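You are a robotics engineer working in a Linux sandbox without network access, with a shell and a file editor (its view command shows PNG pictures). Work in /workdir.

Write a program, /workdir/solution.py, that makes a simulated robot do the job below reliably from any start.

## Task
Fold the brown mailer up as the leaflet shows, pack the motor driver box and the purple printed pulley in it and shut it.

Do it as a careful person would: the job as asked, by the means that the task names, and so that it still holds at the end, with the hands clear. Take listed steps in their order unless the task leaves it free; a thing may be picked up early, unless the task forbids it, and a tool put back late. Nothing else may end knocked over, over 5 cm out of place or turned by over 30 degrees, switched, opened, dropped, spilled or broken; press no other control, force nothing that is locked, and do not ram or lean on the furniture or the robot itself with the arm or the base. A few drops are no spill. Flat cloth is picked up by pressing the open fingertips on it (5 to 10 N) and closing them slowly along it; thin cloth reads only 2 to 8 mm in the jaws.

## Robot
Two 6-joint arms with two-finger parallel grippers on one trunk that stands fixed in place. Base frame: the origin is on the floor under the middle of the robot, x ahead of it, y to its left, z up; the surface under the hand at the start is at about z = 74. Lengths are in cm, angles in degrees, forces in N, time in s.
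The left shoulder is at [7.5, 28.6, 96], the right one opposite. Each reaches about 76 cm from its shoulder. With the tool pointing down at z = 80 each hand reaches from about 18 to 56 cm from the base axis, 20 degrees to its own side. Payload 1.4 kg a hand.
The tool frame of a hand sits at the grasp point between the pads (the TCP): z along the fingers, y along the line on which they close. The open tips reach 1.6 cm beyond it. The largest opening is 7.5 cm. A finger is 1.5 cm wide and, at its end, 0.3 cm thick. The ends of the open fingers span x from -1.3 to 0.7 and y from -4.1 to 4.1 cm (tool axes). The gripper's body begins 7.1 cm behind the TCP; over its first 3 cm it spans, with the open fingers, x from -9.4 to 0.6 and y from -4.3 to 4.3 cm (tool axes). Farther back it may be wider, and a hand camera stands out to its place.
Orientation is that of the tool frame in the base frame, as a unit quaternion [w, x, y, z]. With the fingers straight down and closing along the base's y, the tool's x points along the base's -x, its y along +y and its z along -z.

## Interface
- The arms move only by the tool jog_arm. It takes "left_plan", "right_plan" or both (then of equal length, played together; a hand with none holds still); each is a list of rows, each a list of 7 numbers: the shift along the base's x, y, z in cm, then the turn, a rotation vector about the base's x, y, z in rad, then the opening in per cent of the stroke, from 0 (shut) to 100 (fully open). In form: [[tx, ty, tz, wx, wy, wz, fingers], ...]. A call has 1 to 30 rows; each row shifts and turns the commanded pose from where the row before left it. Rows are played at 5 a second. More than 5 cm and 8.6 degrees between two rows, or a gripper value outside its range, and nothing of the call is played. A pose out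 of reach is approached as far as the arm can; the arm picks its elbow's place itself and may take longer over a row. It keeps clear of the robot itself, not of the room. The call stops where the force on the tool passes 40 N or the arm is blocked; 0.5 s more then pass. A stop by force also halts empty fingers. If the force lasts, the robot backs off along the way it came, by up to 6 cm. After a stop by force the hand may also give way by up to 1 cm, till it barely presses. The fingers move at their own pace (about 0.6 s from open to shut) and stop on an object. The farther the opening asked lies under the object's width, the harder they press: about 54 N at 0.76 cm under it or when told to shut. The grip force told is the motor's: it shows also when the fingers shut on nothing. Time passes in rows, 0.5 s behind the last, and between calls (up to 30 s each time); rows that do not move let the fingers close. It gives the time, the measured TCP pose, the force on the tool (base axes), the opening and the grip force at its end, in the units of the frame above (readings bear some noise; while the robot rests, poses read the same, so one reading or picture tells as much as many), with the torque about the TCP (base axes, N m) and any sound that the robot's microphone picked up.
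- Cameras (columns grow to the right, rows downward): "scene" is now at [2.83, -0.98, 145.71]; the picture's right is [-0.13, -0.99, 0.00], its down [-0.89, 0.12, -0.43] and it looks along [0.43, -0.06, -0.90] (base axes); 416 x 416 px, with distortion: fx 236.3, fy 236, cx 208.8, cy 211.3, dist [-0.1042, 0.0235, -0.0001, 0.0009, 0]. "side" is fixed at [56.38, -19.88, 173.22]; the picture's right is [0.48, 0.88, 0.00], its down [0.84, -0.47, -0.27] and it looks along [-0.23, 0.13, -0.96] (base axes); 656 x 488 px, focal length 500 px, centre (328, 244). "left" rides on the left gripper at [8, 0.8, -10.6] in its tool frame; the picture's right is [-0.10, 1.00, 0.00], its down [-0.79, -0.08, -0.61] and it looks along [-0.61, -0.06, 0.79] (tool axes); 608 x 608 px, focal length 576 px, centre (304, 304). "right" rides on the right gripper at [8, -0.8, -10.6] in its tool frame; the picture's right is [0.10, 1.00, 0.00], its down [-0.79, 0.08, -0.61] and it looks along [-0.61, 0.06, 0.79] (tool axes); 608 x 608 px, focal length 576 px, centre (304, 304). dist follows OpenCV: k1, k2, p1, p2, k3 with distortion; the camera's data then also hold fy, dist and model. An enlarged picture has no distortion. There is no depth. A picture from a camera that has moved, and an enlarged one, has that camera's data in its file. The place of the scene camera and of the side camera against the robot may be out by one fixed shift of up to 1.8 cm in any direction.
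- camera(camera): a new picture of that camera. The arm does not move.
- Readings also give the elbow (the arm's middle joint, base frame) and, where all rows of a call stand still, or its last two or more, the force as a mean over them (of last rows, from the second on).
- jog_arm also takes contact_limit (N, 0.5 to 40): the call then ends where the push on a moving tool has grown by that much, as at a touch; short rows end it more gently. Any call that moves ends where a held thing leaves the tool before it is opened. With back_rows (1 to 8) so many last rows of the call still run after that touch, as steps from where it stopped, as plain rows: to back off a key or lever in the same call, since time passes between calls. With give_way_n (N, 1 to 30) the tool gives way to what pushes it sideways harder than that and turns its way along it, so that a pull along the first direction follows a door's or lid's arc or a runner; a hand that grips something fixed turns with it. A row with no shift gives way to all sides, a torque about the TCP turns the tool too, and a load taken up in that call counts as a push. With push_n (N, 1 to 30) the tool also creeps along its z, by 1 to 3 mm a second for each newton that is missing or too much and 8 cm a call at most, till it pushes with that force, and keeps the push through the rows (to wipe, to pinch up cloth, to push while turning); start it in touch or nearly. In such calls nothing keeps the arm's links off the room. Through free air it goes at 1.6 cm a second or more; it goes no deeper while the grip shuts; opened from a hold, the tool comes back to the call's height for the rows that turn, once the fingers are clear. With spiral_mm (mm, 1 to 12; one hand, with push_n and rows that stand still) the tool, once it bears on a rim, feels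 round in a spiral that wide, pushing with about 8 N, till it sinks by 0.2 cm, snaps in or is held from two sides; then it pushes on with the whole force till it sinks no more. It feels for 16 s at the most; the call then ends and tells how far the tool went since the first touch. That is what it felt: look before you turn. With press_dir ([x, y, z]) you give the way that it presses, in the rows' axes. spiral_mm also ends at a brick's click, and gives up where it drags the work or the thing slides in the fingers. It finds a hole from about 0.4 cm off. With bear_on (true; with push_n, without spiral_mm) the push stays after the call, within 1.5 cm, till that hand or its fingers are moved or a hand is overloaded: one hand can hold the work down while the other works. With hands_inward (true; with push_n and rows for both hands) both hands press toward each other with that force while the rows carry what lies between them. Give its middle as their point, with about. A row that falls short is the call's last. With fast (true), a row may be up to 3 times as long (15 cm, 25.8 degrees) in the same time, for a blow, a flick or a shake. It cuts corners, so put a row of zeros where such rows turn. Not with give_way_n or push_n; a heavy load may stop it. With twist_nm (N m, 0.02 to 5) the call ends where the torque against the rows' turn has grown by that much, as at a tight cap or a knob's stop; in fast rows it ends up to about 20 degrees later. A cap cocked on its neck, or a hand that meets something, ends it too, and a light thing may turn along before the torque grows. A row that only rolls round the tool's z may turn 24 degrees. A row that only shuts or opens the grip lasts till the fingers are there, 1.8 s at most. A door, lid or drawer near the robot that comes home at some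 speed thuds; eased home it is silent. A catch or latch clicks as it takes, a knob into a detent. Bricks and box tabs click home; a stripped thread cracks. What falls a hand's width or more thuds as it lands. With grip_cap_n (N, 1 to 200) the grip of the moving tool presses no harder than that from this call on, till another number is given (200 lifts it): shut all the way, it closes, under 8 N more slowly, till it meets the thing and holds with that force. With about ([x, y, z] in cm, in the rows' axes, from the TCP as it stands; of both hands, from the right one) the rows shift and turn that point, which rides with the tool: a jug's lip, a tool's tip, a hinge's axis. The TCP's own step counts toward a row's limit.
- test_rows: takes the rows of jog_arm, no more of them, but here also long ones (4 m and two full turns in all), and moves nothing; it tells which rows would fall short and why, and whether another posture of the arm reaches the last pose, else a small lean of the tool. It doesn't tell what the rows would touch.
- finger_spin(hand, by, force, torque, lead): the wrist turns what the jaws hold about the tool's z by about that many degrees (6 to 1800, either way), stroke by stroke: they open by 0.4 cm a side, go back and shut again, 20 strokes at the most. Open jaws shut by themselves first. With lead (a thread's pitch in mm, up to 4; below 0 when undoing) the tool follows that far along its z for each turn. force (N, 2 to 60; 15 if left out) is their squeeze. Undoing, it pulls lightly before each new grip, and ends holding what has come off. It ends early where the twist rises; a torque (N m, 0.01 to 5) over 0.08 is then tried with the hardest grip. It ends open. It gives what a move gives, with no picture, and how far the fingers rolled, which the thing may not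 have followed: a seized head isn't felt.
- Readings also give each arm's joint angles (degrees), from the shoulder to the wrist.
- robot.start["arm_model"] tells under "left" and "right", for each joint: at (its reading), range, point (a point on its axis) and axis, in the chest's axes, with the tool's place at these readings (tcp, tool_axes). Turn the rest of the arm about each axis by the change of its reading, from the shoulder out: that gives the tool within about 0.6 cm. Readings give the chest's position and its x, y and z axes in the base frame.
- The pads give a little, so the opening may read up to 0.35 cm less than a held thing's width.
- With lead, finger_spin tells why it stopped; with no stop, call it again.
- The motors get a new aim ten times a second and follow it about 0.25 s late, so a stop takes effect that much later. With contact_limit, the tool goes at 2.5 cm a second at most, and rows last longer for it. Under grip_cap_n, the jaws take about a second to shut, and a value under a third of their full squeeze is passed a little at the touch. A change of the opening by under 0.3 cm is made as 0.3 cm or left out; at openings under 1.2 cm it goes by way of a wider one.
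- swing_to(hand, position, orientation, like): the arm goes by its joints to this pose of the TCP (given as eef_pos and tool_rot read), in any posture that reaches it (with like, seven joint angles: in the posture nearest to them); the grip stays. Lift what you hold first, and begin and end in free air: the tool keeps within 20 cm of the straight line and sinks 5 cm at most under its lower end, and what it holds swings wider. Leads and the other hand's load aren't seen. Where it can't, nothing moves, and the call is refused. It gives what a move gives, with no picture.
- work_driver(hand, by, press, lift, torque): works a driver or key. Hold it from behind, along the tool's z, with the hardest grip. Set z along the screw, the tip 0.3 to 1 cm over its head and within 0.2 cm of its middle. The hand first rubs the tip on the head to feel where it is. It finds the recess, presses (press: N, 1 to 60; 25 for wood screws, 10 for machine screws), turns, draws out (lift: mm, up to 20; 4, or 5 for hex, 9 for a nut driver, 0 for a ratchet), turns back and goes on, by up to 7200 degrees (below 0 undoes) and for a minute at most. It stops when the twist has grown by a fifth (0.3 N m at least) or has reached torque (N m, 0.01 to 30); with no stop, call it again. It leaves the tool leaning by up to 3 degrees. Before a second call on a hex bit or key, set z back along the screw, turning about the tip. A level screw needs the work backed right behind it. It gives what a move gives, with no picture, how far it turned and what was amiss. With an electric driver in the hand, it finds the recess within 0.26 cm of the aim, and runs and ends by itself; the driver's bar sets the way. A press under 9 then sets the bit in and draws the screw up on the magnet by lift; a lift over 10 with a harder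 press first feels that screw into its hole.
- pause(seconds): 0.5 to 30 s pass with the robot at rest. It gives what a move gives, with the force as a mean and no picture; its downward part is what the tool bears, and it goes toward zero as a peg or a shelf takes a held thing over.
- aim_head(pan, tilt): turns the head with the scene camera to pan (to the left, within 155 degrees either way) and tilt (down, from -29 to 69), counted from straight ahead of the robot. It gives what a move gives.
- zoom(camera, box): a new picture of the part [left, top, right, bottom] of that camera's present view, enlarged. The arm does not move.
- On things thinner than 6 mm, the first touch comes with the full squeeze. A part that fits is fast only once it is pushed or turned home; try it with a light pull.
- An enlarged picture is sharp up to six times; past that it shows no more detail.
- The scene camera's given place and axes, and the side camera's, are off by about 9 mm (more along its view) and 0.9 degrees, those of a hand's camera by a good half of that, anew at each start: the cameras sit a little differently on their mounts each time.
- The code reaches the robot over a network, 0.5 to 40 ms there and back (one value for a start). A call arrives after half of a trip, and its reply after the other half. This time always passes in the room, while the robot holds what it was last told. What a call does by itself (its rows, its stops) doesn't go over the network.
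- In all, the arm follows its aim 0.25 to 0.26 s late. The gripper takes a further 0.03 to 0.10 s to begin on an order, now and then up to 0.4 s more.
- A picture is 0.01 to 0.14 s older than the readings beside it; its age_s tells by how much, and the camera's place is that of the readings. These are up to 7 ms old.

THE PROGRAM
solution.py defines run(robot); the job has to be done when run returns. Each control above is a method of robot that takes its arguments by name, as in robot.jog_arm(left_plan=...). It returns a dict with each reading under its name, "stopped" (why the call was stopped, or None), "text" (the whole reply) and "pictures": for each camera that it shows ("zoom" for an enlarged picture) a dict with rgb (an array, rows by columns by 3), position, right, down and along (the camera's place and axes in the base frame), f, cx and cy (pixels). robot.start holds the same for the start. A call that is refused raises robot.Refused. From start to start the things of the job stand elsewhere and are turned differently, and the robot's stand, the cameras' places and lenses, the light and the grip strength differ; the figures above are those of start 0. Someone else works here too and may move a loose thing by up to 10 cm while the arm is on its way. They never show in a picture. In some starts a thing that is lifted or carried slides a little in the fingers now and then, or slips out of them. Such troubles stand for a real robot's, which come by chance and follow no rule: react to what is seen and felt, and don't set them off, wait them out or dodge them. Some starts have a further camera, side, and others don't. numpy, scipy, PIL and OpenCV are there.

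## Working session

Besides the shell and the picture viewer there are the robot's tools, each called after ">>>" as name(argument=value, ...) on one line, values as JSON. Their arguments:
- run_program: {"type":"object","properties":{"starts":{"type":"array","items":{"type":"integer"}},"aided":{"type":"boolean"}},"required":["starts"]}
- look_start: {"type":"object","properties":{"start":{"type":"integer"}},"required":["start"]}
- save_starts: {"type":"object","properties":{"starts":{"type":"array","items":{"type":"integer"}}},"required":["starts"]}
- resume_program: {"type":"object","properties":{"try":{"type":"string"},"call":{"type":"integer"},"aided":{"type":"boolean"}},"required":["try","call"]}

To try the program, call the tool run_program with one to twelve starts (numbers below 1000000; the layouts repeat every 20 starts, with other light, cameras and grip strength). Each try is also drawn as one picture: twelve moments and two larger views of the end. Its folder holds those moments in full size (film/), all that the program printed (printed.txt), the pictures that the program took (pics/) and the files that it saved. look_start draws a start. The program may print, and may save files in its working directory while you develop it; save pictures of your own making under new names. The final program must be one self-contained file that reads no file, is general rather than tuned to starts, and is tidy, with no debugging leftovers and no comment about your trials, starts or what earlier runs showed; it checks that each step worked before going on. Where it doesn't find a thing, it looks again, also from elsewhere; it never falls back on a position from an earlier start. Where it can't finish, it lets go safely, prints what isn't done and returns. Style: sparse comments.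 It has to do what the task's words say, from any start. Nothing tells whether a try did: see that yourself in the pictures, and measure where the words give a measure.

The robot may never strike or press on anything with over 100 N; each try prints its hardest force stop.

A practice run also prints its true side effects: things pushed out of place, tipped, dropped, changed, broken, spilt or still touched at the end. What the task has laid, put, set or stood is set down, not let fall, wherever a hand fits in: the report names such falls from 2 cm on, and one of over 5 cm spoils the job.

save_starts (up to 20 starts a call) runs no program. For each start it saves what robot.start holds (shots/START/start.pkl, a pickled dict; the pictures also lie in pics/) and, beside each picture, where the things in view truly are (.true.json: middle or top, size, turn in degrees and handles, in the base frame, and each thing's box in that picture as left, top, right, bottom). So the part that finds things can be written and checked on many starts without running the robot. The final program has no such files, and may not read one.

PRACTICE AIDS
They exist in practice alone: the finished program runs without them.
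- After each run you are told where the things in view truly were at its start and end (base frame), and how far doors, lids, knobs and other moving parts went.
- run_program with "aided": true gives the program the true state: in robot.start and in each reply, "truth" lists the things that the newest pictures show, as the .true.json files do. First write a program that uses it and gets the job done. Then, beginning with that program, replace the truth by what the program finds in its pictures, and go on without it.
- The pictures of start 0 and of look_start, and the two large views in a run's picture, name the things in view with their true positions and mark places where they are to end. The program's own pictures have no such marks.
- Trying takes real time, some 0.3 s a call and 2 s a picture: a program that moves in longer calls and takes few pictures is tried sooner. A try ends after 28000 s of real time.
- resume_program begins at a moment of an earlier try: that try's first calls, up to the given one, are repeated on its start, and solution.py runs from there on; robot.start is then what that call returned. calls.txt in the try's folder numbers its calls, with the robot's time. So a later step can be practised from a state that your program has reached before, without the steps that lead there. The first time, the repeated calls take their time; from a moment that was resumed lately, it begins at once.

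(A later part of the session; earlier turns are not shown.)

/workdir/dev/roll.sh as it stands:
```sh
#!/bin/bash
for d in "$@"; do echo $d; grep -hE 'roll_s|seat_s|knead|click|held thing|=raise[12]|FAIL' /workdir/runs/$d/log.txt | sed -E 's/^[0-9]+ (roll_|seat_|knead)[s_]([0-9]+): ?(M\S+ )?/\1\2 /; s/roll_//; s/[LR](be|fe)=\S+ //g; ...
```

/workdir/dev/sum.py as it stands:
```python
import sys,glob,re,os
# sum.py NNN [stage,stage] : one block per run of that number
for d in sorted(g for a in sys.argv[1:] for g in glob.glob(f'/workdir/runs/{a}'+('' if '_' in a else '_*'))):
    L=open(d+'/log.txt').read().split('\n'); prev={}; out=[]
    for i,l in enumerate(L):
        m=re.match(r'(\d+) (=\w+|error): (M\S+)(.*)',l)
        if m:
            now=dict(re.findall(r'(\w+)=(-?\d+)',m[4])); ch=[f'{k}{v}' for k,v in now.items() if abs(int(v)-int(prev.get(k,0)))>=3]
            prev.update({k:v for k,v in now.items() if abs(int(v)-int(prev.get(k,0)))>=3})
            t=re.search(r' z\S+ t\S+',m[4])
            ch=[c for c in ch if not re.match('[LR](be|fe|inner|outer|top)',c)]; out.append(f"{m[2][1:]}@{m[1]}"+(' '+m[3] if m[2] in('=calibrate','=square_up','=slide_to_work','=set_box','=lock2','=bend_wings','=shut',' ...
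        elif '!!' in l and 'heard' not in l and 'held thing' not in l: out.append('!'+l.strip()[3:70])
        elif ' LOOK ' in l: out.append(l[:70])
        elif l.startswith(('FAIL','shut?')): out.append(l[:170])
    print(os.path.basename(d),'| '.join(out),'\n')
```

>>> run_program(starts=[40,41,42,44,45,52,57,58], aided=true)

```text
start 40: the program ran to its end; ended at 551 s after 397 calls; force stops 0; side effects: none; picture: runs/090_start40/film.png
truly, at the start (base frame, cm): brown mailer middle [30.0, -4.5, 74.1], turned -104.0 degrees; motor driver box middle [47.5, 23.6, 74.9], turned 25.0 degrees; brown mailer inside top [30.4, -4.6, 74.3], turned -104.0 degrees; purple printed pulley middle [46.8, -41.5, 74.8], turned -176.0 degrees; brown mailer left front ear middle [24.8, 8.5, 74.1], turned to -0.0 degrees (shut 90.0, open 0.0); brown mailer right outer wall middle [27.0, -16.4, 74.1], turned to -0.0 degrees (shut 90.0, open 0.0); brown mailer left outer wall middle [33.0, 7.4, 74.1], turned to -0.0 degrees (shut 90.0, open 0.0); brown mailer right wall top middle [26.2, -19.6, 74.1], turned to 0.0 degrees (shut 90.0, open 0.0); brown mailer right back ear middle [35.2, -17.5, 74.1], turned to 0.0 degrees (shut 90.0, open 0.0); brown mailer left wall top middle [33.8, 10.6, 74.1], turned to 0.0 degrees (shut 90.0, open 0.0); brown mailer right inner wall middle [25.4, -22.7, 74.1], turned to 0.0 degrees (shut 90.0, open 0.0); brown mailer left inner wall middle [34.6, 13.8, 74.1], turned to 0.0 degrees (shut 90.0, open 0.0); brown mailer front wall middle [21.9, -2.5, 74.1], turned to 0.0 degrees (shut 90.0, open 0.0); brown mailer right front ear middle [19.3, -13.5, 74.1], turned to -0.0 degrees (shut 90.0, open 0.0); brown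 mailer back wall middle [38.1, -6.5, 74.1], turned to -0.0 degrees (shut 90.0, open 0.0); brown mailer left back ear middle [40.7, 4.5, 74.1], turned to 0.0 degrees (shut 90.0, open 0.0)
truly, at the end (base frame, cm): brown mailer middle [34.3, -0.2, 74.1], turned -89.0 degrees; motor driver box middle [35.4, 3.3, 75.2], turned 0.0 degrees; brown mailer inside top [34.7, -0.2, 74.3], turned -89.0 degrees; purple printed pulley middle [34.7, -3.4, 75.1], turned -161.0 degrees; napkin middle [54.6, 38.8, 76.2], its own corners [[44.9, 40.8, 75.0], [49.1, 30.5, 74.1], [51.6, 31.9, 74.1], [65.3, 48.3, 74.1]], 23% lying open; brown mailer right wall top middle [34.4, -9.2, 80.1], turned to 80.4 degrees (shut 90.0, open 0.0); brown mailer left wall top middle [34.2, 8.8, 80.1], turned to 80.2 degrees (shut 90.0, open 0.0); brown mailer right front ear middle [31.4, -9.3, 77.0], turned to 89.5 degrees (shut 90.0, open 0.0); brown mailer right outer wall middle [34.4, -9.6, 77.1], turned to 89.6 degrees (shut 90.0, open 0.0); brown mailer left front ear middle [31.1, 8.8, 77.0], turned to 89.5 degrees (shut 90.0, open 0.0); brown mailer left outer wall middle [34.2, 9.1, 77.1], turned to 89.6 degrees (shut 90.0, open 0.0); brown mailer right inner wall middle [34.4, -8.8, 77.3], turned to 98.8 degrees (shut 90.0, open 0.0); brown mailer right lid wing middle [34.5, -8.4, 77.7], turned to 89.0 degrees (shut 90.0, open 0.0); brown mailer left inner wall middle [34.2, 8.4, 77.3], turned to 99.0 degrees (shut 90.0, open 0.0); brown mailer left lid wing middle [34.3, 8.0, 77.7], turned to 89.4 degrees (shut 90.0, open 0.0); brown mailer right back ear middle [37.4, -9.2, 76.9], turned to 89.5 degrees (shut 90.0, open 0.0)
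truly, parts that move: brown mailer left front ear turns from 90 (shut) to 0 (open) degrees: -0 at the start, -0 to 159 on the way, 89.5 at the end; brown mailer right outer wall turns from 90 (shut) to 0 (open) degrees: -0 at the start, -0.4 to 90.4 on the way, 89.6 at the end; brown mailer left outer wall turns from 90 (shut) to 0 (open) degrees: -0 at the start, -0 to 90.4 on the way, 89.6 at the end; brown mailer right wall top turns from 90 (shut) to 0 (open) degrees: 0 at the start, 0 to 99.4 on the way, 80.4 at the end; brown mailer right back ear turns from 90 (shut) to 0 (open) degrees: 0 at the start, -48.8 to 160.1 on the way, 89.5 at the end; brown mailer left wall top turns from 90 (shut) to 0 (open) degrees: 0 at the start, -0.2 to 99.6 on the way, 80.2 at the end; brown mailer right inner wall turns from 90 (shut) to 0 (open) degrees: 0 at the start, 0 to 110.3 on the way, 98.8 at the end; brown mailer left inner wall turns from 90 (shut) to 0 (open) degrees: 0 at the start, 0 to 105.8 on the way, 99 at the end

start 41: the program ran to its end; ended at 549 s after 397 calls; force stops 0; side effects: none; picture: runs/090_start41/film.png
truly, at the start (base frame, cm): brown mailer middle [33.2, 3.5, 74.1], turned -108.0 degrees; motor driver box middle [44.3, 35.8, 74.9], turned -89.0 degrees; brown mailer inside top [33.6, 3.4, 74.3], turned -108.0 degrees; purple printed pulley middle [50.7, -26.0, 74.8], turned -170.0 degrees; brown mailer right wall top middle [28.4, -11.3, 74.1], turned to 0.0 degrees (shut 90.0, open 0.0); brown mailer right outer wall middle [29.4, -8.2, 74.1], turned to -0.0 degrees (shut 90.0, open 0.0); brown mailer right inner wall middle [27.4, -14.4, 74.1], turned to 0.0 degrees (shut 90.0, open 0.0); brown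 mailer right front ear middle [21.9, -4.8, 74.1], turned to -0.0 degrees (shut 90.0, open 0.0); brown mailer right back ear middle [37.5, -9.8, 74.1], turned to 0.0 degrees (shut 90.0, open 0.0); brown mailer front wall middle [25.3, 6.1, 74.1], turned to 0.0 degrees (shut 90.0, open 0.0); brown mailer back wall middle [41.2, 0.9, 74.1], turned to -0.0 degrees (shut 90.0, open 0.0); brown mailer right lid wing middle [45.8, -11.5, 74.1], turned to 0.0 degrees (shut 90.0, open 0.0); napkin middle [59.6, 53.8, 76.2], its own corners [[49.9, 55.8, 75.0], [54.1, 45.5, 74.1], [56.6, 46.9, 74.1], [70.3, 63.3, 74.1]], 23% lying open; brown mailer lid middle [48.9, -1.6, 74.1], turned to -0.0 degrees (shut 90.0, open 0.0); brown mailer left front ear middle [28.9, 16.8, 74.1], turned to -0.0 degrees (shut 90.0, open 0.0); brown mailer left outer wall middle [37.0, 15.2, 74.1], turned to -0.0 degrees (shut 90.0, open 0.0)
truly, at the end (base frame, cm): brown mailer middle [35.4, 0.6, 74.1], turned -88.0 degrees; motor driver box middle [36.1, 4.5, 75.2], turned 179.0 degrees; brown mailer inside top [35.8, 0.6, 74.3], turned -88.0 degrees; purple printed pulley middle [35.7, -2.8, 75.1], turned -170.0 degrees; brown mailer right wall top middle [35.8, -8.4, 80.1], turned to 80.7 degrees (shut 90.0, open 0.0); brown mailer left wall top middle [35.0, 9.6, 80.1], turned to 80.3 degrees (shut 90.0, open 0.0); brown mailer right front ear middle [32.7, -8.6, 77.0], turned to 89.5 degrees (shut 90.0, open 0.0); brown mailer left front ear middle [32.0, 9.5, 77.0], turned to 89.5 degrees (shut 90.0, open 0.0); brown mailer right outer wall middle [35.8, -8.8, 77.1], turned to 89.6 degrees (shut 90.0, open 0.0); brown mailer left outer wall middle [35.0, 9.9, 77.1], turned to 89.6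 degrees (shut 90.0, open 0.0); brown mailer right inner wall middle [35.8, -8.1, 77.3], turned to 98.5 degrees (shut 90.0, open 0.0); brown mailer left inner wall middle [35.1, 9.2, 77.3], turned to 98.9 degrees (shut 90.0, open 0.0); brown mailer right lid wing middle [35.8, -7.7, 77.7], turned to 89.0 degrees (shut 90.0, open 0.0); brown mailer left lid wing middle [35.2, 8.8, 77.7], turned to 89.0 degrees (shut 90.0, open 0.0); brown mailer left back ear middle [38.0, 9.7, 76.9], turned to 89.5 degrees (shut 90.0, open 0.0); teal t-shirt middle [61.9, -42.0, 77.5], its own corners (two of the hem, then the upper outer ends) [[53.8, -41.6, 74.2], [61.4, -39.7, 74.1], [63.5, -51.9, 74.1], [55.8, -34.7, 74.3]], the middle of its top edge [71.1, -47.3, 74.2], 17% lying open
truly, parts that move: brown mailer right wall top turns from 90 (shut) to 0 (open) degrees: 0 at the start, -0.2 to 99.5 on the way, 80.7 at the end; brown mailer right outer wall turns from 90 (shut) to 0 (open) degrees: -0 at the start, -0 to 90.4 on the way, 89.6 at the end; brown mailer right inner wall turns from 90 (shut) to 0 (open) degrees: 0 at the start, 0 to 103.5 on the way, 98.5 at the end; brown mailer right front ear turns from 90 (shut) to 0 (open) degrees: -0 at the start, -0 to 162.3 on the way, 89.5 at the end; brown mailer right back ear turns from 90 (shut) to 0 (open) degrees: 0 at the start, -48.6 to 157 on the way, 89.5 at the end; brown mailer front wall turns from 90 (shut) to 0 (open) degrees: 0 at the start, 0 to 89.7 on the way, 89.2 at the end; brown mailer back wall turns from 90 (shut) to 0 (open) degrees: -0 at the start, -0 to 155.2 on the way, 91.2 at the end; brown mailer right lid wing turns from 90 (shut) to 0 (open) degrees: 0 at the start, -1 to 165.5 on the way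, 89 at the end

start 42: the program ran to its end; ended at 657 s after 452 calls; force stops 0; side effects: none; picture: runs/090_start42/film.png
truly, at the start (base frame, cm): brown mailer middle [35.9, -9.9, 74.1], turned -90.0 degrees; motor driver box middle [43.6, 28.6, 74.9], turned 94.0 degrees; brown mailer inside top [36.3, -9.9, 74.3], turned -90.0 degrees; purple printed pulley middle [47.7, -35.5, 74.8], turned 162.0 degrees; brown mailer right wall top middle [35.9, -25.5, 74.1], turned to 0.0 degrees (shut 90.0, open 0.0); brown mailer right inner wall middle [35.9, -28.7, 74.1], turned to 0.0 degrees (shut 90.0, open 0.0); brown mailer right outer wall middle [35.9, -22.2, 74.1], turned to -0.0 degrees (shut 90.0, open 0.0); brown mailer right back ear middle [44.1, -21.3, 74.1], turned to 0.0 degrees (shut 90.0, open 0.0); brown mailer right front ear middle [27.7, -21.2, 74.1], turned to -0.0 degrees (shut 90.0, open 0.0); brown mailer left front ear middle [27.8, 1.5, 74.1], turned to -0.0 degrees (shut 90.0, open 0.0); brown mailer left inner wall middle [36.0, 8.9, 74.1], turned to 0.0 degrees (shut 90.0, open 0.0); brown mailer left wall top middle [36.0, 5.7, 74.1], turned to 0.0 degrees (shut 90.0, open 0.0); brown mailer right lid wing middle [52.5, -20.3, 74.1], turned to 0.0 degrees (shut 90.0, open 0.0); brown mailer left outer wall middle [36.0, 2.4, 74.1], turned to -0.0 degrees (shut 90.0, open 0.0); brown mailer back wall middle [44.3, -9.9, 74.1], turned to -0.0 degrees (shut 90.0, open 0.0); brown mailer front wall middle [27.6, -9.9, 74.1], turned to 0.0 degrees (shut 90.0, open 0.0)
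truly, at the end (base frame, cm): brown mailer middle [33.9, 0.5, 74.1], turned -89.0 degrees; motor driver box middle [35.0, 4.1, 75.2], turned -180.0 degrees; brown mailer inside top [34.3, 0.5, 74.3], turned -89.0 degrees; purple printed pulley middle [34.3, -3.0, 75.1], turned 176.0 degrees; brown mailer right wall top middle [34.1, -8.5, 80.1], turned to 77.2 degrees (shut 90.0, open 0.0); brown mailer left wall top middle [33.8, 9.5, 80.1], turned to 80.7 degrees (shut 90.0, open 0.0); brown mailer right front ear middle [31.1, -8.6, 77.0], turned to 89.5 degrees (shut 90.0, open 0.0); brown mailer right outer wall middle [34.1, -8.9, 77.1], turned to 89.7 degrees (shut 90.0, open 0.0); brown mailer left front ear middle [30.7, 9.4, 77.0], turned to 89.5 degrees (shut 90.0, open 0.0); brown mailer left outer wall middle [33.8, 9.8, 77.1], turned to 89.6 degrees (shut 90.0, open 0.0); brown mailer right inner wall middle [34.1, -8.2, 77.3], turned to 101.9 degrees (shut 90.0, open 0.0); brown mailer right lid wing middle [34.2, -7.7, 77.7], turned to 91.4 degrees (shut 90.0, open 0.0); brown mailer left inner wall middle [33.8, 9.1, 77.3], turned to 98.5 degrees (shut 90.0, open 0.0); brown mailer right back ear middle [37.1, -8.5, 76.9], turned to 89.5 degrees (shut 90.0, open 0.0); brown mailer left lid wing middle [33.9, 8.7, 77.7], turned to 89.0 degrees (shut 90.0, open 0.0); brown mailer left back ear middle [36.7, 9.6, 76.9], turned to 89.5 degrees (shut 90.0, open 0.0)
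truly, parts that move: brown mailer right wall top turns from 90 (shut) to 0 (open) degrees: 0 at the start, 0 to 99.5 on the way, 77.2 at the end; brown mailer right inner wall turns from 90 (shut) to 0 (open) degrees: 0 at the start, 0 to 109.9 on the way, 101.9 at the end; brown mailer right outer wall turns from 90 (shut) to 0 (open) degrees: -0 at the start, -0.5 to 90.4 on the way, 89.7 at the end; brown mailer right back ear turns from 90 (shut) to 0 (open) degrees: 0 at the start, -52.2 to 150 on the way, 89.5 at the end; brown mailer right front ear turns from 90 (shut) to 0 (open) degrees: -0 at the start, -0 to 164.5 on the way, 89.5 at the end; brown mailer left front ear turns from 90 (shut) to 0 (open) degrees: -0 at the start, -0 to 164 on the way, 89.5 at the end; brown mailer left inner wall turns from 90 (shut) to 0 (open) degrees: 0 at the start, 0 to 118.4 on the way, 98.5 at the end; brown mailer left wall top turns from 90 (shut) to 0 (open) degrees: 0 at the start, -0.2 to 99.5 on the way, 80.7 at the end

start 44: the program ran to its end; ended at 562 s after 400 calls; force stops 0; side effects: none; picture: runs/090_start44/film.png
truly, at the start (base frame, cm): brown mailer middle [24.8, 11.4, 74.1], turned -95.0 degrees; motor driver box middle [37.4, 36.1, 74.9], turned 121.0 degrees; brown mailer inside top [25.2, 11.4, 74.3], turned -95.0 degrees; purple printed pulley middle [40.3, -22.5, 74.8], turned 138.0 degrees; brown mailer left wall top middle [26.2, 26.9, 74.1], turned to 0.0 degrees (shut 90.0, open 0.0); brown mailer left inner wall middle [26.5, 30.1, 74.1], turned to 0.0 degrees (shut 90.0, open 0.0); brown mailer right wall top middle [23.4, -4.1, 74.1], turned to 0.0 degrees (shut 90.0, open 0.0); brown mailer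 left outer wall middle [25.9, 23.7, 74.1], turned to -0.0 degrees (shut 90.0, open 0.0); brown mailer right outer wall middle [23.7, -0.9, 74.1], turned to -0.0 degrees (shut 90.0, open 0.0); brown mailer right inner wall middle [23.1, -7.3, 74.1], turned to 0.0 degrees (shut 90.0, open 0.0); brown mailer right back ear middle [31.9, -0.7, 74.1], turned to 0.0 degrees (shut 90.0, open 0.0); brown mailer left back ear middle [34.0, 22.0, 74.1], turned to 0.0 degrees (shut 90.0, open 0.0); brown mailer left front ear middle [17.6, 23.5, 74.1], turned to -0.0 degrees (shut 90.0, open 0.0); brown mailer right lid wing middle [40.4, -0.4, 74.1], turned to 0.0 degrees (shut 90.0, open 0.0); brown mailer left lid wing middle [42.2, 20.2, 74.1], turned to 0.0 degrees (shut 90.0, open 0.0); brown mailer back wall middle [33.1, 10.6, 74.1], turned to -0.0 degrees (shut 90.0, open 0.0)
truly, at the end (base frame, cm): brown mailer middle [32.8, -0.5, 74.1], turned -89.0 degrees; motor driver box middle [33.4, 3.6, 75.2], turned -179.0 degrees; brown mailer inside top [33.2, -0.5, 74.3], turned -89.0 degrees; purple printed pulley middle [33.5, -4.0, 75.1], turned 126.0 degrees; teal t-shirt middle [51.9, -42.0, 77.5], its own corners (two of the hem, then the upper outer ends) [[43.8, -41.6, 74.2], [51.4, -39.7, 74.1], [53.5, -51.9, 74.1], [45.8, -34.7, 74.3]], the middle of its top edge [61.1, -47.3, 74.2], 17% lying open; napkin middle [49.6, 53.8, 76.2], its own corners [[39.9, 55.8, 75.0], [44.1, 45.5, 74.1], [46.6, 46.9, 74.1], [60.3, 63.3, 74.1]], 23% lying open; brown mailer right wall top middle [32.9, -9.6, 80.1], turned to 80.4 degrees (shut 90.0, open 0.0); brown mailer right outer wall middle [32.9, -9.9, 77.1], turned to 89.6 degrees (shut 90.0, open 0.0); brown mailer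 left wall top middle [32.7, 8.5, 80.1], turned to 80.1 degrees (shut 90.0, open 0.0); brown mailer right inner wall middle [32.9, -9.2, 77.3], turned to 98.8 degrees (shut 90.0, open 0.0); brown mailer right lid wing middle [33.0, -8.8, 77.7], turned to 89.0 degrees (shut 90.0, open 0.0); brown mailer right back ear middle [35.9, -9.5, 76.9], turned to 89.5 degrees (shut 90.0, open 0.0); brown mailer left front ear middle [29.6, 8.4, 77.0], turned to 89.5 degrees (shut 90.0, open 0.0); brown mailer left outer wall middle [32.7, 8.8, 77.1], turned to 89.6 degrees (shut 90.0, open 0.0); brown mailer left inner wall middle [32.7, 8.1, 77.3], turned to 99.1 degrees (shut 90.0, open 0.0); brown mailer left lid wing middle [32.8, 7.7, 77.7], turned to 89.0 degrees (shut 90.0, open 0.0)
truly, parts that move: brown mailer left wall top turns from 90 (shut) to 0 (open) degrees: 0 at the start, 0 to 99.5 on the way, 80.1 at the end; brown mailer left inner wall turns from 90 (shut) to 0 (open) degrees: 0 at the start, 0 to 111.5 on the way, 99.1 at the end; brown mailer right wall top turns from 90 (shut) to 0 (open) degrees: 0 at the start, -0.2 to 99.6 on the way, 80.4 at the end; brown mailer left outer wall turns from 90 (shut) to 0 (open) degrees: -0 at the start, -0.5 to 90.4 on the way, 89.6 at the end; brown mailer right outer wall turns from 90 (shut) to 0 (open) degrees: -0 at the start, -0 to 90.4 on the way, 89.6 at the end; brown mailer right inner wall turns from 90 (shut) to 0 (open) degrees: 0 at the start, 0 to 115.1 on the way, 98.8 at the end; brown mailer right back ear turns from 90 (shut) to 0 (open) degrees: 0 at the start, -50.4 to 159.4 on the way, 89.5 at the end; brown mailer left back ear turns from 90 (shut) to 0 (open) degrees: 0 at the start, -50.4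 to 157.7 on the way, 89.5 at the end

start 45: the program ran to its end; ended at 553 s after 397 calls; force stops 0; side effects: none; picture: runs/090_start45/film.png
truly, at the start (base frame, cm): brown mailer middle [35.8, 8.4, 74.1], turned -66.0 degrees; motor driver box middle [47.6, 39.5, 74.9], turned 67.0 degrees; brown mailer inside top [36.2, 8.5, 74.3], turned -66.0 degrees; purple printed pulley middle [51.0, -24.0, 74.8], turned 170.0 degrees; teal t-shirt middle [61.9, -42.0, 77.5], its own corners (two of the hem, then the upper outer ends) [[53.8, -41.6, 74.2], [61.4, -39.7, 74.1], [63.5, -51.9, 74.1], [55.8, -34.7, 74.3]], the middle of its top edge [71.1, -47.3, 74.2], 17% lying open; napkin middle [59.6, 53.8, 76.2], its own corners [[49.9, 55.8, 75.0], [54.1, 45.5, 74.1], [56.6, 46.9, 74.1], [70.3, 63.3, 74.1]], 23% lying open; brown mailer left inner wall middle [28.3, 25.6, 74.1], turned to 0.0 degrees (shut 90.0, open 0.0); brown mailer left wall top middle [29.6, 22.6, 74.1], turned to 0.0 degrees (shut 90.0, open 0.0); brown mailer left back ear middle [38.8, 22.1, 74.1], turned to 0.0 degrees (shut 90.0, open 0.0); brown mailer right inner wall middle [43.4, -8.9, 74.1], turned to 0.0 degrees (shut 90.0, open 0.0); brown mailer left outer wall middle [30.9, 19.6, 74.1], turned to -0.0 degrees (shut 90.0, open 0.0); brown mailer left lid wing middle [46.9, 24.5, 74.1], turned to 0.0 degrees (shut 90.0, open 0.0)
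truly, at the end (base frame, cm): brown mailer middle [35.1, 1.1, 74.1], turned -88.0 degrees; motor driver box middle [36.0, 4.8, 75.2], turned 1.0 degrees; brown mailer inside top [35.5, 1.1, 74.3], turned -88.0 degrees; purple printed pulley middle [35.5, -2.5, 75.1], turned 170.0 degrees; brown mailer left wall top middle [34.8, 10.1, 80.1], turned to 80.5 degrees (shut 90.0, open 0.0); brown mailer right wall top middle [35.4, -7.9, 80.1], turned to 80.2 degrees (shut 90.0, open 0.0); brown mailer left front ear middle [31.7, 10.0, 77.0], turned to 89.5 degrees (shut 90.0, open 0.0); brown mailer left outer wall middle [34.7, 10.4, 77.1], turned to 89.6 degrees (shut 90.0, open 0.0); brown mailer right front ear middle [32.3, -8.0, 77.0], turned to 89.5 degrees (shut 90.0, open 0.0); brown mailer right outer wall middle [35.4, -8.3, 77.1], turned to 89.6 degrees (shut 90.0, open 0.0); brown mailer left inner wall middle [34.8, 9.7, 77.3], turned to 98.7 degrees (shut 90.0, open 0.0); brown mailer left lid wing middle [34.9, 9.3, 77.7], turned to 89.9 degrees (shut 90.0, open 0.0); brown mailer right inner wall middle [35.3, -7.6, 77.3], turned to 99.0 degrees (shut 90.0, open 0.0); brown mailer left back ear middle [37.7, 10.2, 76.9], turned to 89.5 degrees (shut 90.0, open 0.0); brown mailer right lid wing middle [35.4, -7.2, 77.7], turned to 89.0 degrees (shut 90.0, open 0.0); brown mailer right back ear middle [38.3, -7.8, 76.9], turned to 89.5 degrees (shut 90.0, open 0.0)
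truly, parts that move: brown mailer left inner wall turns from 90 (shut) to 0 (open) degrees: 0 at the start, 0 to 111.2 on the way, 98.7 at the end; brown mailer left wall top turns from 90 (shut) to 0 (open) degrees: 0 at the start, 0 to 99.3 on the way, 80.5 at the end; brown mailer left back ear turns from 90 (shut) to 0 (open) degrees: 0 at the start, -46.8 to 159.1 on the way, 89.5 at the end; brown mailer right inner wall turns from 90 (shut) to 0 (open) degrees: 0 at the start, 0 to 111 on the way, 99 at the end; brown mailer left outer wall turns from 90 (shut) to 0 (open) degrees: -0 at the start, -0.4 to 90.4 on the way, 89.6 at the end; brown mailer left lid wing turns from 90 (shut) to 0 (open) degrees: 0 at the start, -17.9 to 168.2 on the way, 89.9 at the end; brown mailer left front ear turns from 90 (shut) to 0 (open) degrees: -0 at the start, -0 to 159.3 on the way, 89.5 at the end; brown mailer back wall turns from 90 (shut) to 0 (open) degrees: -0 at the start, -0 to 154.6 on the way, 91.2 at the end

start 52: the program ran to its end; ended at 625 s after 441 calls; force stops 0; side effects: none; picture: runs/090_start52/film.png
truly, at the start (base frame, cm): brown mailer middle [40.8, 1.6, 74.1], turned -110.0 degrees; motor driver box middle [51.8, 31.0, 74.9], turned 36.0 degrees; brown mailer inside top [41.1, 1.5, 74.3], turned -110.0 degrees; purple printed pulley middle [54.3, -26.8, 74.8], turned -155.0 degrees; brown mailer right inner wall middle [34.4, -16.1, 74.1], turned to 0.0 degrees (shut 90.0, open 0.0); brown mailer left front ear middle [36.9, 15.1, 74.1], turned to -0.0 degrees (shut 90.0, open 0.0); brown mailer right wall top middle [35.5, -13.0, 74.1], turned to 0.0 degrees (shut 90.0, open 0.0); brown mailer left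 inner wall middle [47.1, 19.3, 74.1], turned to 0.0 degrees (shut 90.0, open 0.0); brown mailer left wall top middle [46.0, 16.3, 74.1], turned to 0.0 degrees (shut 90.0, open 0.0); brown mailer right outer wall middle [36.6, -9.9, 74.1], turned to -0.0 degrees (shut 90.0, open 0.0); teal t-shirt middle [66.9, -47.0, 77.5], its own corners (two of the hem, then the upper outer ends) [[58.8, -46.6, 74.2], [66.4, -44.8, 74.1], [68.5, -56.9, 74.1], [60.8, -39.7, 74.3]], the middle of its top edge [76.1, -52.3, 74.2], 17% lying open; napkin middle [64.6, 48.8, 76.2], its own corners [[54.9, 50.8, 75.0], [59.1, 40.5, 74.1], [61.6, 41.9, 74.1], [75.3, 58.3, 74.1]], 23% lying open; brown mailer right back ear middle [44.6, -11.8, 74.1], turned to 0.0 degrees (shut 90.0, open 0.0); brown mailer left outer wall middle [44.9, 13.2, 74.1], turned to -0.0 degrees (shut 90.0, open 0.0)
truly, at the end (base frame, cm): brown mailer middle [34.2, -0.7, 74.1], turned -92.0 degrees; motor driver box middle [35.6, 2.8, 75.2], turned -2.0 degrees; brown mailer inside top [34.6, -0.7, 74.3], turned -92.0 degrees; purple printed pulley middle [34.3, -4.3, 75.1], turned -152.0 degrees; brown mailer left wall top middle [34.6, 8.3, 80.1], turned to 80.0 degrees (shut 90.0, open 0.0); brown mailer left front ear middle [31.5, 8.4, 77.0], turned to 89.5 degrees (shut 90.0, open 0.0); brown mailer left outer wall middle [34.6, 8.7, 77.1], turned to 89.6 degrees (shut 90.0, open 0.0); brown mailer right wall top middle [33.9, -9.7, 80.1], turned to 80.3 degrees (shut 90.0, open 0.0); brown mailer left inner wall middle [34.6, 7.9, 77.3], turned to 99.2 degrees (shut 90.0, open 0.0); brown mailer left lid wing middle [34.6, 7.5, 77.7], turned to 89.0 degrees (shut 90.0, open 0.0); brown mailer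 right front ear middle [30.9, -9.6, 77.0], turned to 89.5 degrees (shut 90.0, open 0.0); brown mailer right outer wall middle [33.9, -10.0, 77.1], turned to 89.6 degrees (shut 90.0, open 0.0); brown mailer left back ear middle [37.5, 8.2, 76.9], turned to 89.5 degrees (shut 90.0, open 0.0); brown mailer right inner wall middle [33.9, -9.3, 77.3], turned to 98.9 degrees (shut 90.0, open 0.0); brown mailer right lid wing middle [34.0, -8.9, 77.7], turned to 89.0 degrees (shut 90.0, open 0.0); brown mailer right back ear middle [36.9, -9.8, 76.9], turned to 89.5 degrees (shut 90.0, open 0.0)
truly, parts that move: brown mailer right inner wall turns from 90 (shut) to 0 (open) degrees: 0 at the start, 0 to 108.9 on the way, 98.9 at the end; brown mailer left front ear turns from 90 (shut) to 0 (open) degrees: -0 at the start, -0 to 159.3 on the way, 89.5 at the end; brown mailer right wall top turns from 90 (shut) to 0 (open) degrees: 0 at the start, -0.2 to 99.2 on the way, 80.3 at the end; brown mailer left inner wall turns from 90 (shut) to 0 (open) degrees: 0 at the start, 0 to 110.6 on the way, 99.2 at the end; brown mailer left wall top turns from 90 (shut) to 0 (open) degrees: 0 at the start, 0 to 99.3 on the way, 80 at the end; brown mailer right outer wall turns from 90 (shut) to 0 (open) degrees: -0 at the start, -0.1 to 90.4 on the way, 89.6 at the end; brown mailer right back ear turns from 90 (shut) to 0 (open) degrees: 0 at the start, -49.8 to 154.7 on the way, 89.5 at the end; brown mailer left outer wall turns from 90 (shut) to 0 (open) degrees: -0 at the start, -0.4 to 90.4 on the way, 89.6 at the end

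start 57: the program ran to its end; ended at 599 s after 420 calls; force stops 0; side effects: none; picture: runs/090_start57/film.png
truly, at the start (base frame, cm): brown mailer middle [30.2, -12.8, 74.1], turned -88.0 degrees; motor driver box middle [39.1, 21.2, 74.9], turned -29.0 degrees; brown mailer inside top [30.6, -12.8, 74.3], turned -88.0 degrees; purple printed pulley middle [46.4, -39.6, 74.8], turned 173.0 degrees; brown mailer left inner wall middle [29.6, 6.0, 74.1], turned to 0.0 degrees (shut 90.0, open 0.0); brown mailer left wall top middle [29.7, 2.8, 74.1], turned to 0.0 degrees (shut 90.0, open 0.0); brown mailer left outer wall middle [29.8, -0.5, 74.1], turned to -0.0 degrees (shut 90.0, open 0.0); brown mailer left front ear middle [21.6, -1.7, 74.1], turned to -0.0 degrees (shut 90.0, open 0.0); brown mailer left back ear middle [38.0, -1.1, 74.1], turned to 0.0 degrees (shut 90.0, open 0.0); brown mailer right outer wall middle [30.6, -25.1, 74.1], turned to -0.0 degrees (shut 90.0, open 0.0); brown mailer right wall top middle [30.7, -28.4, 74.1], turned to 0.0 degrees (shut 90.0, open 0.0); brown mailer front wall middle [21.9, -13.1, 74.1], turned to 0.0 degrees (shut 90.0, open 0.0); brown mailer right back ear middle [38.8, -23.9, 74.1], turned to 0.0 degrees (shut 90.0, open 0.0); brown mailer right inner wall middle [30.8, -31.6, 74.1], turned to 0.0 degrees (shut 90.0, open 0.0); brown mailer left lid wing middle [46.4, -1.9, 74.1], turned to 0.0 degrees (shut 90.0, open 0.0); brown mailer right front ear middle [22.4, -24.4, 74.1], turned to -0.0 degrees (shut 90.0, open 0.0)
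truly, at the end (base frame, cm): brown mailer middle [36.0, -0.2, 74.1], turned -90.0 degrees; motor driver box middle [37.2, 3.5, 75.2], turned 0.0 degrees; brown mailer inside top [36.4, -0.2, 74.3], turned -90.0 degrees; purple printed pulley middle [36.3, -3.9, 75.1], turned -176.0 degrees; napkin middle [54.6, 38.8, 76.2], its own corners [[44.9, 40.8, 75.0], [49.1, 30.5, 74.1], [51.6, 31.9, 74.1], [65.3, 48.3, 74.1]], 23% lying open; brown mailer right wall top middle [35.9, -9.2, 80.1], turned to 79.9 degrees (shut 90.0, open 0.0); brown mailer left wall top middle [36.0, 8.8, 80.1], turned to 80.5 degrees (shut 90.0, open 0.0); brown mailer left front ear middle [33.0, 8.8, 77.0], turned to 89.5 degrees (shut 90.0, open 0.0); brown mailer right front ear middle [32.9, -9.2, 77.0], turned to 89.5 degrees (shut 90.0, open 0.0); brown mailer left outer wall middle [36.0, 9.1, 77.1], turned to 89.6 degrees (shut 90.0, open 0.0); brown mailer right outer wall middle [35.9, -9.6, 77.1], turned to 89.6 degrees (shut 90.0, open 0.0); brown mailer left inner wall middle [36.0, 8.4, 77.3], turned to 98.7 degrees (shut 90.0, open 0.0); brown mailer right inner wall middle [35.9, -8.9, 77.3], turned to 99.3 degrees (shut 90.0, open 0.0); brown mailer left lid wing middle [36.1, 8.0, 77.7], turned to 89.0 degrees (shut 90.0, open 0.0); brown mailer right lid wing middle [36.0, -8.5, 77.7], turned to 89.0 degrees (shut 90.0, open 0.0); brown mailer right back ear middle [38.9, -9.2, 76.9], turned to 89.5 degrees (shut 90.0, open 0.0)
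truly, parts that move: brown mailer left inner wall turns from 90 (shut) to 0 (open) degrees: 0 at the start, 0 to 112 on the way, 98.7 at the end; brown mailer left wall top turns from 90 (shut) to 0 (open) degrees: 0 at the start, -0.2 to 99.5 on the way, 80.5 at the end; brown mailer left outer wall turns from 90 (shut) to 0 (open) degrees: -0 at the start, -0 to 90.4 on the way, 89.6 at the end; brown mailer left front ear turns from 90 (shut) to 0 (open) degrees: -0 at the start, -0 to 164.7 on the way, 89.5 at the end; brown mailer left back ear turns from 90 (shut) to 0 (open) degrees: 0 at the start, -44.2 to 157.4 on the way, 89.5 at the end; brown mailer right outer wall turns from 90 (shut) to 0 (open) degrees: -0 at the start, -0.4 to 90.4 on the way, 89.6 at the end; brown mailer right wall top turns from 90 (shut) to 0 (open) degrees: 0 at the start, 0 to 98.4 on the way, 79.9 at the end; brown mailer front wall turns from 90 (shut) to 0 (open) degrees: 0 at the start, 0 to 89.9 on the way, 89.2 at the end

start 58: the program ran to its end; ended at 7 s after 22 calls; force stops 0; side effects: none; picture: runs/090_start58/film.png
truly, at the start (base frame, cm): brown mailer middle [32.0, -2.1, 74.1], turned -119.0 degrees; motor driver box middle [41.3, 27.0, 74.9], turned -141.0 degrees; brown mailer inside top [32.3, -2.3, 74.3], turned -119.0 degrees; purple printed pulley middle [44.2, -35.9, 74.8], turned -170.0 degrees; brown mailer left front ear middle [30.4, 11.8, 74.1], turned to -0.0 degrees (shut 90.0, open 0.0); brown mailer left outer wall middle [38.0, 8.6, 74.1], turned to -0.0 degrees (shut 90.0, open 0.0); brown mailer left wall top middle [39.6, 11.5, 74.1], turned to 0.0 degrees (shut 90.0, open 0.0); brown mailer left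 inner wall middle [41.2, 14.3, 74.1], turned to 0.0 degrees (shut 90.0, open 0.0); brown mailer front wall middle [24.7, 2.0, 74.1], turned to 0.0 degrees (shut 90.0, open 0.0); brown mailer left back ear middle [44.7, 3.8, 74.1], turned to 0.0 degrees (shut 90.0, open 0.0); brown mailer back wall middle [39.3, -6.2, 74.1], turned to -0.0 degrees (shut 90.0, open 0.0); brown mailer right front ear middle [19.2, -8.0, 74.1], turned to -0.0 degrees (shut 90.0, open 0.0); brown mailer left lid wing middle [51.5, -1.2, 74.1], turned to 0.0 degrees (shut 90.0, open 0.0); brown mailer right outer wall middle [25.9, -12.8, 74.1], turned to -0.0 degrees (shut 90.0, open 0.0); brown mailer lid middle [46.4, -10.2, 74.1], turned to -0.0 degrees (shut 90.0, open 0.0); brown mailer right back ear middle [33.6, -16.0, 74.1], turned to 0.0 degrees (shut 90.0, open 0.0)
truly, at the end (base frame, cm): brown mailer middle [32.0, -2.1, 74.1], turned -119.0 degrees; motor driver box middle [41.3, 27.0, 74.9], turned -141.0 degrees; brown mailer inside top [32.3, -2.3, 74.3], turned -119.0 degrees; purple printed pulley middle [44.2, -35.9, 74.8], turned -170.0 degrees; brown mailer right inner wall middle [22.8, -18.5, 74.1], turned to 0.0 degrees (shut 90.0, open 0.0); brown mailer right wall top middle [24.3, -15.7, 74.1], turned to 0.0 degrees (shut 90.0, open 0.0); brown mailer right back ear middle [33.6, -16.0, 74.1], turned to 0.0 degrees (shut 90.0, open 0.0); brown mailer right lid wing middle [41.4, -19.3, 74.1], turned to 0.0 degrees (shut 90.0, open 0.0); napkin middle [54.6, 43.8, 76.2], its own corners [[44.9, 45.8, 75.0], [49.1, 35.5, 74.1], [51.6, 36.9, 74.1], [65.3, 53.3, 74.1]], 23% lying open; brown mailer right outer wall middle [25.9, -12.8, 74.1], turned to -0.0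 degrees (shut 90.0, open 0.0); brown mailer left front ear middle [30.4, 11.8, 74.1], turned to -0.0 degrees (shut 90.0, open 0.0); brown mailer left inner wall middle [41.2, 14.3, 74.1], turned to 0.0 degrees (shut 90.0, open 0.0); teal t-shirt middle [56.9, -52.0, 77.5], its own corners (two of the hem, then the upper outer ends) [[48.8, -51.6, 74.2], [56.4, -49.7, 74.1], [58.5, -61.9, 74.1], [50.8, -44.7, 74.3]], the middle of its top edge [66.1, -57.3, 74.2], 17% lying open; brown mailer left wall top middle [39.6, 11.5, 74.1], turned to 0.0 degrees (shut 90.0, open 0.0); brown mailer right front ear middle [19.2, -8.0, 74.1], turned to -0.0 degrees (shut 90.0, open 0.0); brown mailer left outer wall middle [38.0, 8.6, 74.1], turned to -0.0 degrees (shut 90.0, open 0.0)
truly, parts that move: brown mailer left front ear turns from 90 (shut) to 0 (open) degrees: -0 at the start, -0 to -0 on the way, -0 at the end; brown mailer left outer wall turns from 90 (shut) to 0 (open) degrees: -0 at the start, -0 to -0 on the way, -0 at the end; brown mailer left wall top turns from 90 (shut) to 0 (open) degrees: 0 at the start, 0 to 0 on the way, 0 at the end; brown mailer left inner wall turns from 90 (shut) to 0 (open) degrees: 0 at the start, 0 to 0 on the way, 0 at the end; brown mailer front wall turns from 90 (shut) to 0 (open) degrees: 0 at the start, 0 to 0 on the way, 0 at the end; brown mailer left back ear turns from 90 (shut) to 0 (open) degrees: 0 at the start, 0 to 0 on the way, 0 at the end; brown mailer back wall turns from 90 (shut) to 0 (open) degrees: -0 at the start, -0 to -0 on the way, -0 at the end; brown mailer right front ear turns from 90 (shut) to 0 (open) degrees: -0 at the start, -0 to -0 on the way, -0 at the end
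```

```bash
cd /workdir/dev && python3 sum.py 090 | sed -E 's/(choose_lane|set_box|ears1|raise1|change_hands|ears2|raise2|pack1)@([0-9]+)( M[^|]*)?/\1@\2/g' | cut -c1-1100
```

```text
090_start40 calibrate@51 M30.0,-4.5,-14| choose_lane@58| square_up@71 M29.3,-7.4,-4| take_wing@93 Rwing47| slide_to_work@103 M34.1,-7.0,-2 back28 lid4 Rwing34| raise_back@123 back90| raise_front@141 z0.2 t3 back85 front86| set_box@145| ears1@163 back79 front89| raise1@172| nudge1@181 back88 Rwing2| lock1@200| change_hands@211| ears2@229| raise2@238| lock2@251 M38.1,-8.4,1| pack1@281| pack2@305| bend_wings@353 M34.7,-0.4,0 Lwing89 Rwing88| shut? 92,86:222+157 65,75:222+134 48,68:222+121 30,51:222+113 21,57:186+112| shut@397 M34.3,-0.2,1 back91 lid91 tuck88 

090_start41 calibrate@53 M33.2,3.5,-18| choose_lane@60| square_up@73 M30.4,4.5,-3| take_wing@97 Lwing47| slide_to_work@107 M34.5,3.8,1 back27 Lwing23| raise_back@127 back90| raise_front@145 back84 front87| set_box@149| ears1@167 back77| raise1@176| nudge1@185 back87| lock1@197| change_hands@208| ears2@226| raise2@235| lock2@252 M38.7,4.6,0| pack1@282| pack2@306| bend_wings@354 M35.6,0.3,1 front90 Lwing87 Rwing88| shut? 87,87:221+172 66,82:221+154 45,70:218+148 26,54:221+161 19,54:193+159| shut@397 M35.4,0.6,2 back91 lid91 tuck88 

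090_start42 calibrate@51 M35.9,-9.9,0| choose_lane@58| square_up@71 M30.5,-5.0,3| take_wing@95 Rwing47| slide_to_work@105 M34.7,-2.2,-2 back29 Rwing24| raise_back@125 back91| raise_front@143 back84 front88| set_box@147| ears1@165| raise1@174 back80| nudge1@183 back88 Rwing2| lock1@199| change_hands@210| ears2@228| raise2@237| lock2@305 M38.8,-4.2,0| pack1@335| pack2@359| bend_wings@407 M34.6,0.7,1 Lwing88 Rwing92| shut? 90,85:238+135 65,78:238+114 47,72:237+102 27,58:239+94 20,54:214+94| shut@452 M33.9,0.5,1 back91 lid92 tuck88 

090_start44 calibrate@49 M24.8,11.4,-5| choose_lane@56| square_up@69 M25.6,8.1,-2| take_wing@93 Lwing48| slide_to_work@103 M33.5,5.5,3 back29 Lwing24| raise_back@123 back90 lid3| raise_front@141 back84 front87| set_box@145| ears1@163 back80| raise1@172| nudge1@181 back88| lock1@193| change_hands@204| ears2@222| raise2@231| lock2@253 M37.8,7.0,0| pack1@283| pack2@307| bend_wings@355 M33.4,-0.5,1 Lwing86 Rwing88| shut? 88,84:228+159 77,92:221+154 54,69:227+133 38,58:221+143 19,39:231+136| shut@400 M32.8,-0.5,1 back91 Lwing89 lid92 tuck88 

090_start45 calibrate@53 M35.8,8.4,24| choose_lane@60| square_up@73 M31.1,7.1,7| take_wing@97 Lwing48| slide_to_work@107 M34.7,6.0,5 back28 Lwing24| raise_back@127 back89| raise_front@145 back84 front88| set_box@149| ears1@167 back79| raise1@176| nudge1@185 back87 Lwing2| lock1@200| change_hands@211| ears2@229| raise2@238| lock2@251 M38.8,8.1,3| pack1@281| pack2@305| bend_wings@353 M35.2,0.9,3 back90 Lwing90 Rwing88| shut? 86,89:220+150 70,86:222+136 54,65:220+132 32,56:218+128 20,41:212+130| shut@397 M35.1,1.1,2 lid91 tuck88 

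090_start52 calibrate@53 M40.8,1.6,-20| choose_lane@60| square_up@85 M30.6,3.2,-6| take_wing@109 Lwing48| slide_to_work@119 M33.8,1.6,0 back28 Lwing24| raise_back@139 back90 lid3| raise_front@157 back84 front87| set_box@161| ears1@179 back80| raise1@188| nudge1@197 back89| lock1@244| change_hands@255| ears2@273| raise2@282| lock2@294 M37.8,2.8,-3| pack1@324| pack2@348| bend_wings@396 M34.5,-0.8,-1 Lwing88 Rwing88| shut? 88,87:234+166 69,85:234+151 52,63:234+156 29,57:234+144 24,43:234+147| shut@441 M34.2,-0.7,-2 lid91 tuck88 

090_start57 calibrate@51 M30.2,-12.8,2| choose_lane@58| square_up@71 M30.3,-9.0,1| take_wing@95 Rwing48| slide_to_work@105 M36.1,-6.7,-4 back29 Rwing24| raise_back@125 back89| raise_front@143 back83 front88| set_box@147| ears1@165 back78| raise1@174| nudge1@183 back86 Rwing2| lock1@198| change_hands@209| ears2@227 back89| raise2@236| lock2@275 M40.3,-8.4,-1| pack1@305| pack2@329| bend_wings@377 M36.3,0.2,0 Lwing89 Rwing87| shut? 88,86:233+149 64,77:235+125 47,70:232+112 30,55:232+112 19,55:210+109| shut@420 M36.0,-0.2,0 lid91 tuck88 

090_start58 FAIL calibrate139 find_blank117 Failed('the flat mailer was not found')| rror@22 M32.0,-2.1,-29 
```

```bash
cd /workdir/dev && grep blank ../runs/090_start58/log.txt; grep -h "^blank" ../runs/090_start*/log.txt ../runs/088_start*/log.txt | sed -E 's/\[[^]]*\]//g' | awk '{printf "%.2f/%.2f ",$3,$4}'; echo; W=2600 ./roll.sh 090_start42 | tail -1; W=1900 ./roll.sh 090_start52 | head -2
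```

```text
blank [48.57 34.99 74.  ] 57.0302603076851 0.2173507 0.03281869982234448 [-1.12  1.14 -3.82] [ 2.04 -0.35 -2.52]
blank [50.92 33.22 74.  ] 70.79364818518074 0.21981132 0.04173553366467748 [-0.43  0.11 -0.61] [ 0.6   0.   -0.69]
blank [67.22 -2.66 74.  ] 175.02353997048337 0.18287799 0.15194425858580363 [-9.73  0.06 -1.82] [-0.91 -4.74  1.82]
FAIL calibrate139 find_blank117 Failed('the flat mailer was not found')
0.94/0.94 0.90/1.00 0.93/0.99 0.84/0.81 0.93/1.00 0.94/1.00 0.94/1.00 0.22/0.03 0.22/0.04 0.18/0.15 0.82/0.77 0.92/1.00 0.95/1.00 0.83/0.80 0.91/1.00 0.93/0.95 0.92/0.90 0.92/1.00 

090_start52
== back=81 front=88;128 i12 o90 t75 (7.1,5.8 w5.8);129 i36 t99 (7.4,3.5 w4.0);130 i54 (7.9,2.4 w3.8);SNAP;132 i83 t81 (8.4,2.6 w3.0);133 i111 t69 (8.9,2.7 w1.4);SNAP;134 back=87 i108 (8.7,2.7 w1.3);knead140 i98 t74 (8.6,2.2 w1.8);knead141 i110 t70 (8.8,2.2 w1.0);knead142 (8.8,2.1 w1.0);knead140 (8.8,2.0 w1.8);knead141 (8.8,2.0 w1.0);knead142 (8.8,1.8 w1.0);knead143 (9.3,1.1 w3.9);knead144 lid=1 (9.1,8.6 w3.9);seat_151 (9.1,8.9 w3.0);seat_152 (9.0,6.4 w3.0);seat_154 (9.0,6.1 w3.0);seat_154 (9.0,6.0 w3.0);seat_154 (9.1,5.8 w3.0);seat_157 (9.2,8.6 w3.0);125 (14.6,5.3 w7.5);126 (7.3,5.5 w5.8);129 (8.0,2.9 w4.0);130 (8.6,1.7 w4.0);132 i108 (9.1,1.5 w2.9);133 i110 (9.0,1.7 w1.5);SNAP;134 (8.9,1.5 w1.3);knead140 i101 (8.6,1.7 w1.8);knead141 i110 (8.9,1.8 w0.9);knead142 (8.9,1.4 w0.9);knead140 i106 t73 (8.9,1.6 w1.8);knead141 (8.9,1.8 w0.9);knead142 (8.9,1.6 w0.9);knead143 (9.2,1.2 w4.0);knead144 (9.3,8.6 w4.0);seat_151 (9.0,9.0 w3.1);seat_152 (8.9,6.5 w3.1);seat_154 i100 t80 (9.0,6.0 w3.1);<click, click>;seat_154 (9.0,5.9 w3.1);seat_157 (9.1,8.7 w3.1)
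```

```bash
cd /workdir && cat src/eyes.py | sed -n 1,75p; ls runs/090_start58/pics | head -30 | tr '\n' ' '
```

```text
from view import *


def fingertips(light):
    """Where the two open fingertips lie in a hand camera's picture."""
    window = cv2.normalize(light[150:450], None, 0, 255, cv2.NORM_MINMAX).astype(np.uint8)
    dark = cv2.threshold(window, 0, 1, cv2.THRESH_BINARY_INV + cv2.THRESH_OTSU)[1]
    parts = cv2.connectedComponents(cv2.morphologyEx(dark, cv2.MORPH_OPEN, np.ones((3, 3), np.uint8)))[1]
    tips = []
    for column in (90, 517):
        rows, columns = np.nonzero(parts == parts[-1, column])
        top = rows < rows.min() + 10
        tips.append((columns[top].mean(), rows[top].mean() + 150))
    return np.array(tips)


def camera_mount(side, view, reading, light):
    """The hand camera's place and axes in the tool frame, the place corrected by where it sees the fingertips."""
    eye, axes = reading.R.T @ (view.eye - reading.p), view.axes @ reading.R
    rays = np.c_[(fingertips(light) - view.centre) / view.f, [1, 1]] @ axes
    apart = vec(0, OPEN + 0.38, 0)
    depths = np.linalg.lstsq(np.c_[-rays[0], rays[1]], apart, rcond=None)[0]
    seen = vec(0.53, 0, 1.5) - depths @ rays / 2
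    sound = np.linalg.norm(seen - eye) < 2.0 and np.linalg.norm(np.c_[-rays[0], rays[1]] @ depths - apart) < 0.4
    return (seen if sound else eye), axes


def aligned(view, card):
    """A hand camera's view, moved so that it agrees with the flat blank; and how well it does."""
    cell = 8
    n, margin = view.rgb.shape[0] // cell, int(view.f * np.radians(9) / cell)
    grid = (np.mgrid[-margin:n + margin, -margin:n + margin][::-1].reshape(2, -1).T + 0.5) * cell - 0.5
    shape = np.isfinite(card.hits(view.eye, view.on_plane(grid, TABLE + THICK)).min(1)).reshape(n + 2 * margin, -1)
    brown, light = (cv2.resize(image, (n, n), interpolation=cv2.INTER_AREA) for image in (view.brown, view.light))
    evidence = (brown - 0.5) * (light > np.percentile(light, 80) - 0.6)
    score = cv2.matchTemplate(shape.astype(np.float32), evidence.astype(np.float32), cv2.TM_CCORR)
    down, right = (np.array(np.unravel_index(score.argmax(), score.shape)) - margin) * cell / view.f
    start = np.r_[0, 0, 0, view.axes[1] * right - view.axes[0] * down]
    x, quality = fit(lambda x: [(view.moved(x[:3], x[3:]), card)], start, [1] * 3 + [0.06] * 3, (1.5, 1.2, 0.8, 0.5, 0.3, 0.2))
    return view.moved(x[:3], x[3:]), quality


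class Sighting:
    """A hand's true pose as its camera tells it, with a weight for each direction."""

    def __init__(self, side, reading, view, card, mount):
        self.side, self.reading = side, reading
        self.q = joints(side, reading)[0]
        self.torques = weight_torques(self.q)
        self.R = view.axes.T @ mount[1]
        self.p = view.eye - self.R @ mount[0]
        edges = Edges(view, card)
        edges.find(0.2)

        def misfit(x):
            return edges.misfit(view.moved(x[:3] + np.cross(x[3:], view.eye - self.p), x[3:]), card)

        J = np.array([(misfit(1e-3 * d) - misfit(np.zeros(6))) / 1e-3 for d in np.eye(6)]).T / 0.25
        spread = np.linalg.inv(J.T @ J + 1e-3 * np.eye(6)) + np.diag([0.1] * 3 + [0.004] * 3) ** 2
        self.weight = np.linalg.cholesky(np.linalg.inv(spread)).T

    def misfit(self, error, mount_turn):
        pose = error.true(self.reading, self.q, self.torques)
        return np.r_[self.p - pose.p, turn_between(pose.R @ cv2.Rodrigues(mount_turn)[0], self.R)]


def fit_arms(sightings):
    """Each arm's error and its camera's turn on the mount, and how far each sighting stays off them."""
    sag = vec(0.1, 0.1, 0.1, 0.65, 0.65, 0.65)
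    spread = np.r_[[3] * 6, 0.5 * sag, [0.01] * 3]

    def model(x):
        parts = dict(zip(NAME, x[4:].reshape(2, -1) * spread))
        return {side: (ArmError(side, c[:6], sag + c[6:12], x[:4] * vec(2, 2, 0.5, 1.5)), c[12:]) for side, c in parts.items()}

000_left.json 000_left.png 000_right.json 000_right.png 000_scene.json 000_scene.png 000_side.json 000_side.png 003_scene.json 003_scene.png 004_zoom.json 004_zoom.png 005_zoom.json 005_zoom.png 006_zoom.json 006_zoom.png 007_zoom.json 007_zoom.png 008_zoom.json 008_zoom.png 010_scene.json 010_scene.png 011_zoom.json 011_zoom.png 012_zoom.json 012_zoom.png 013_zoom.json 013_zoom.png 014_zoom.json 014_zoom.png 
```

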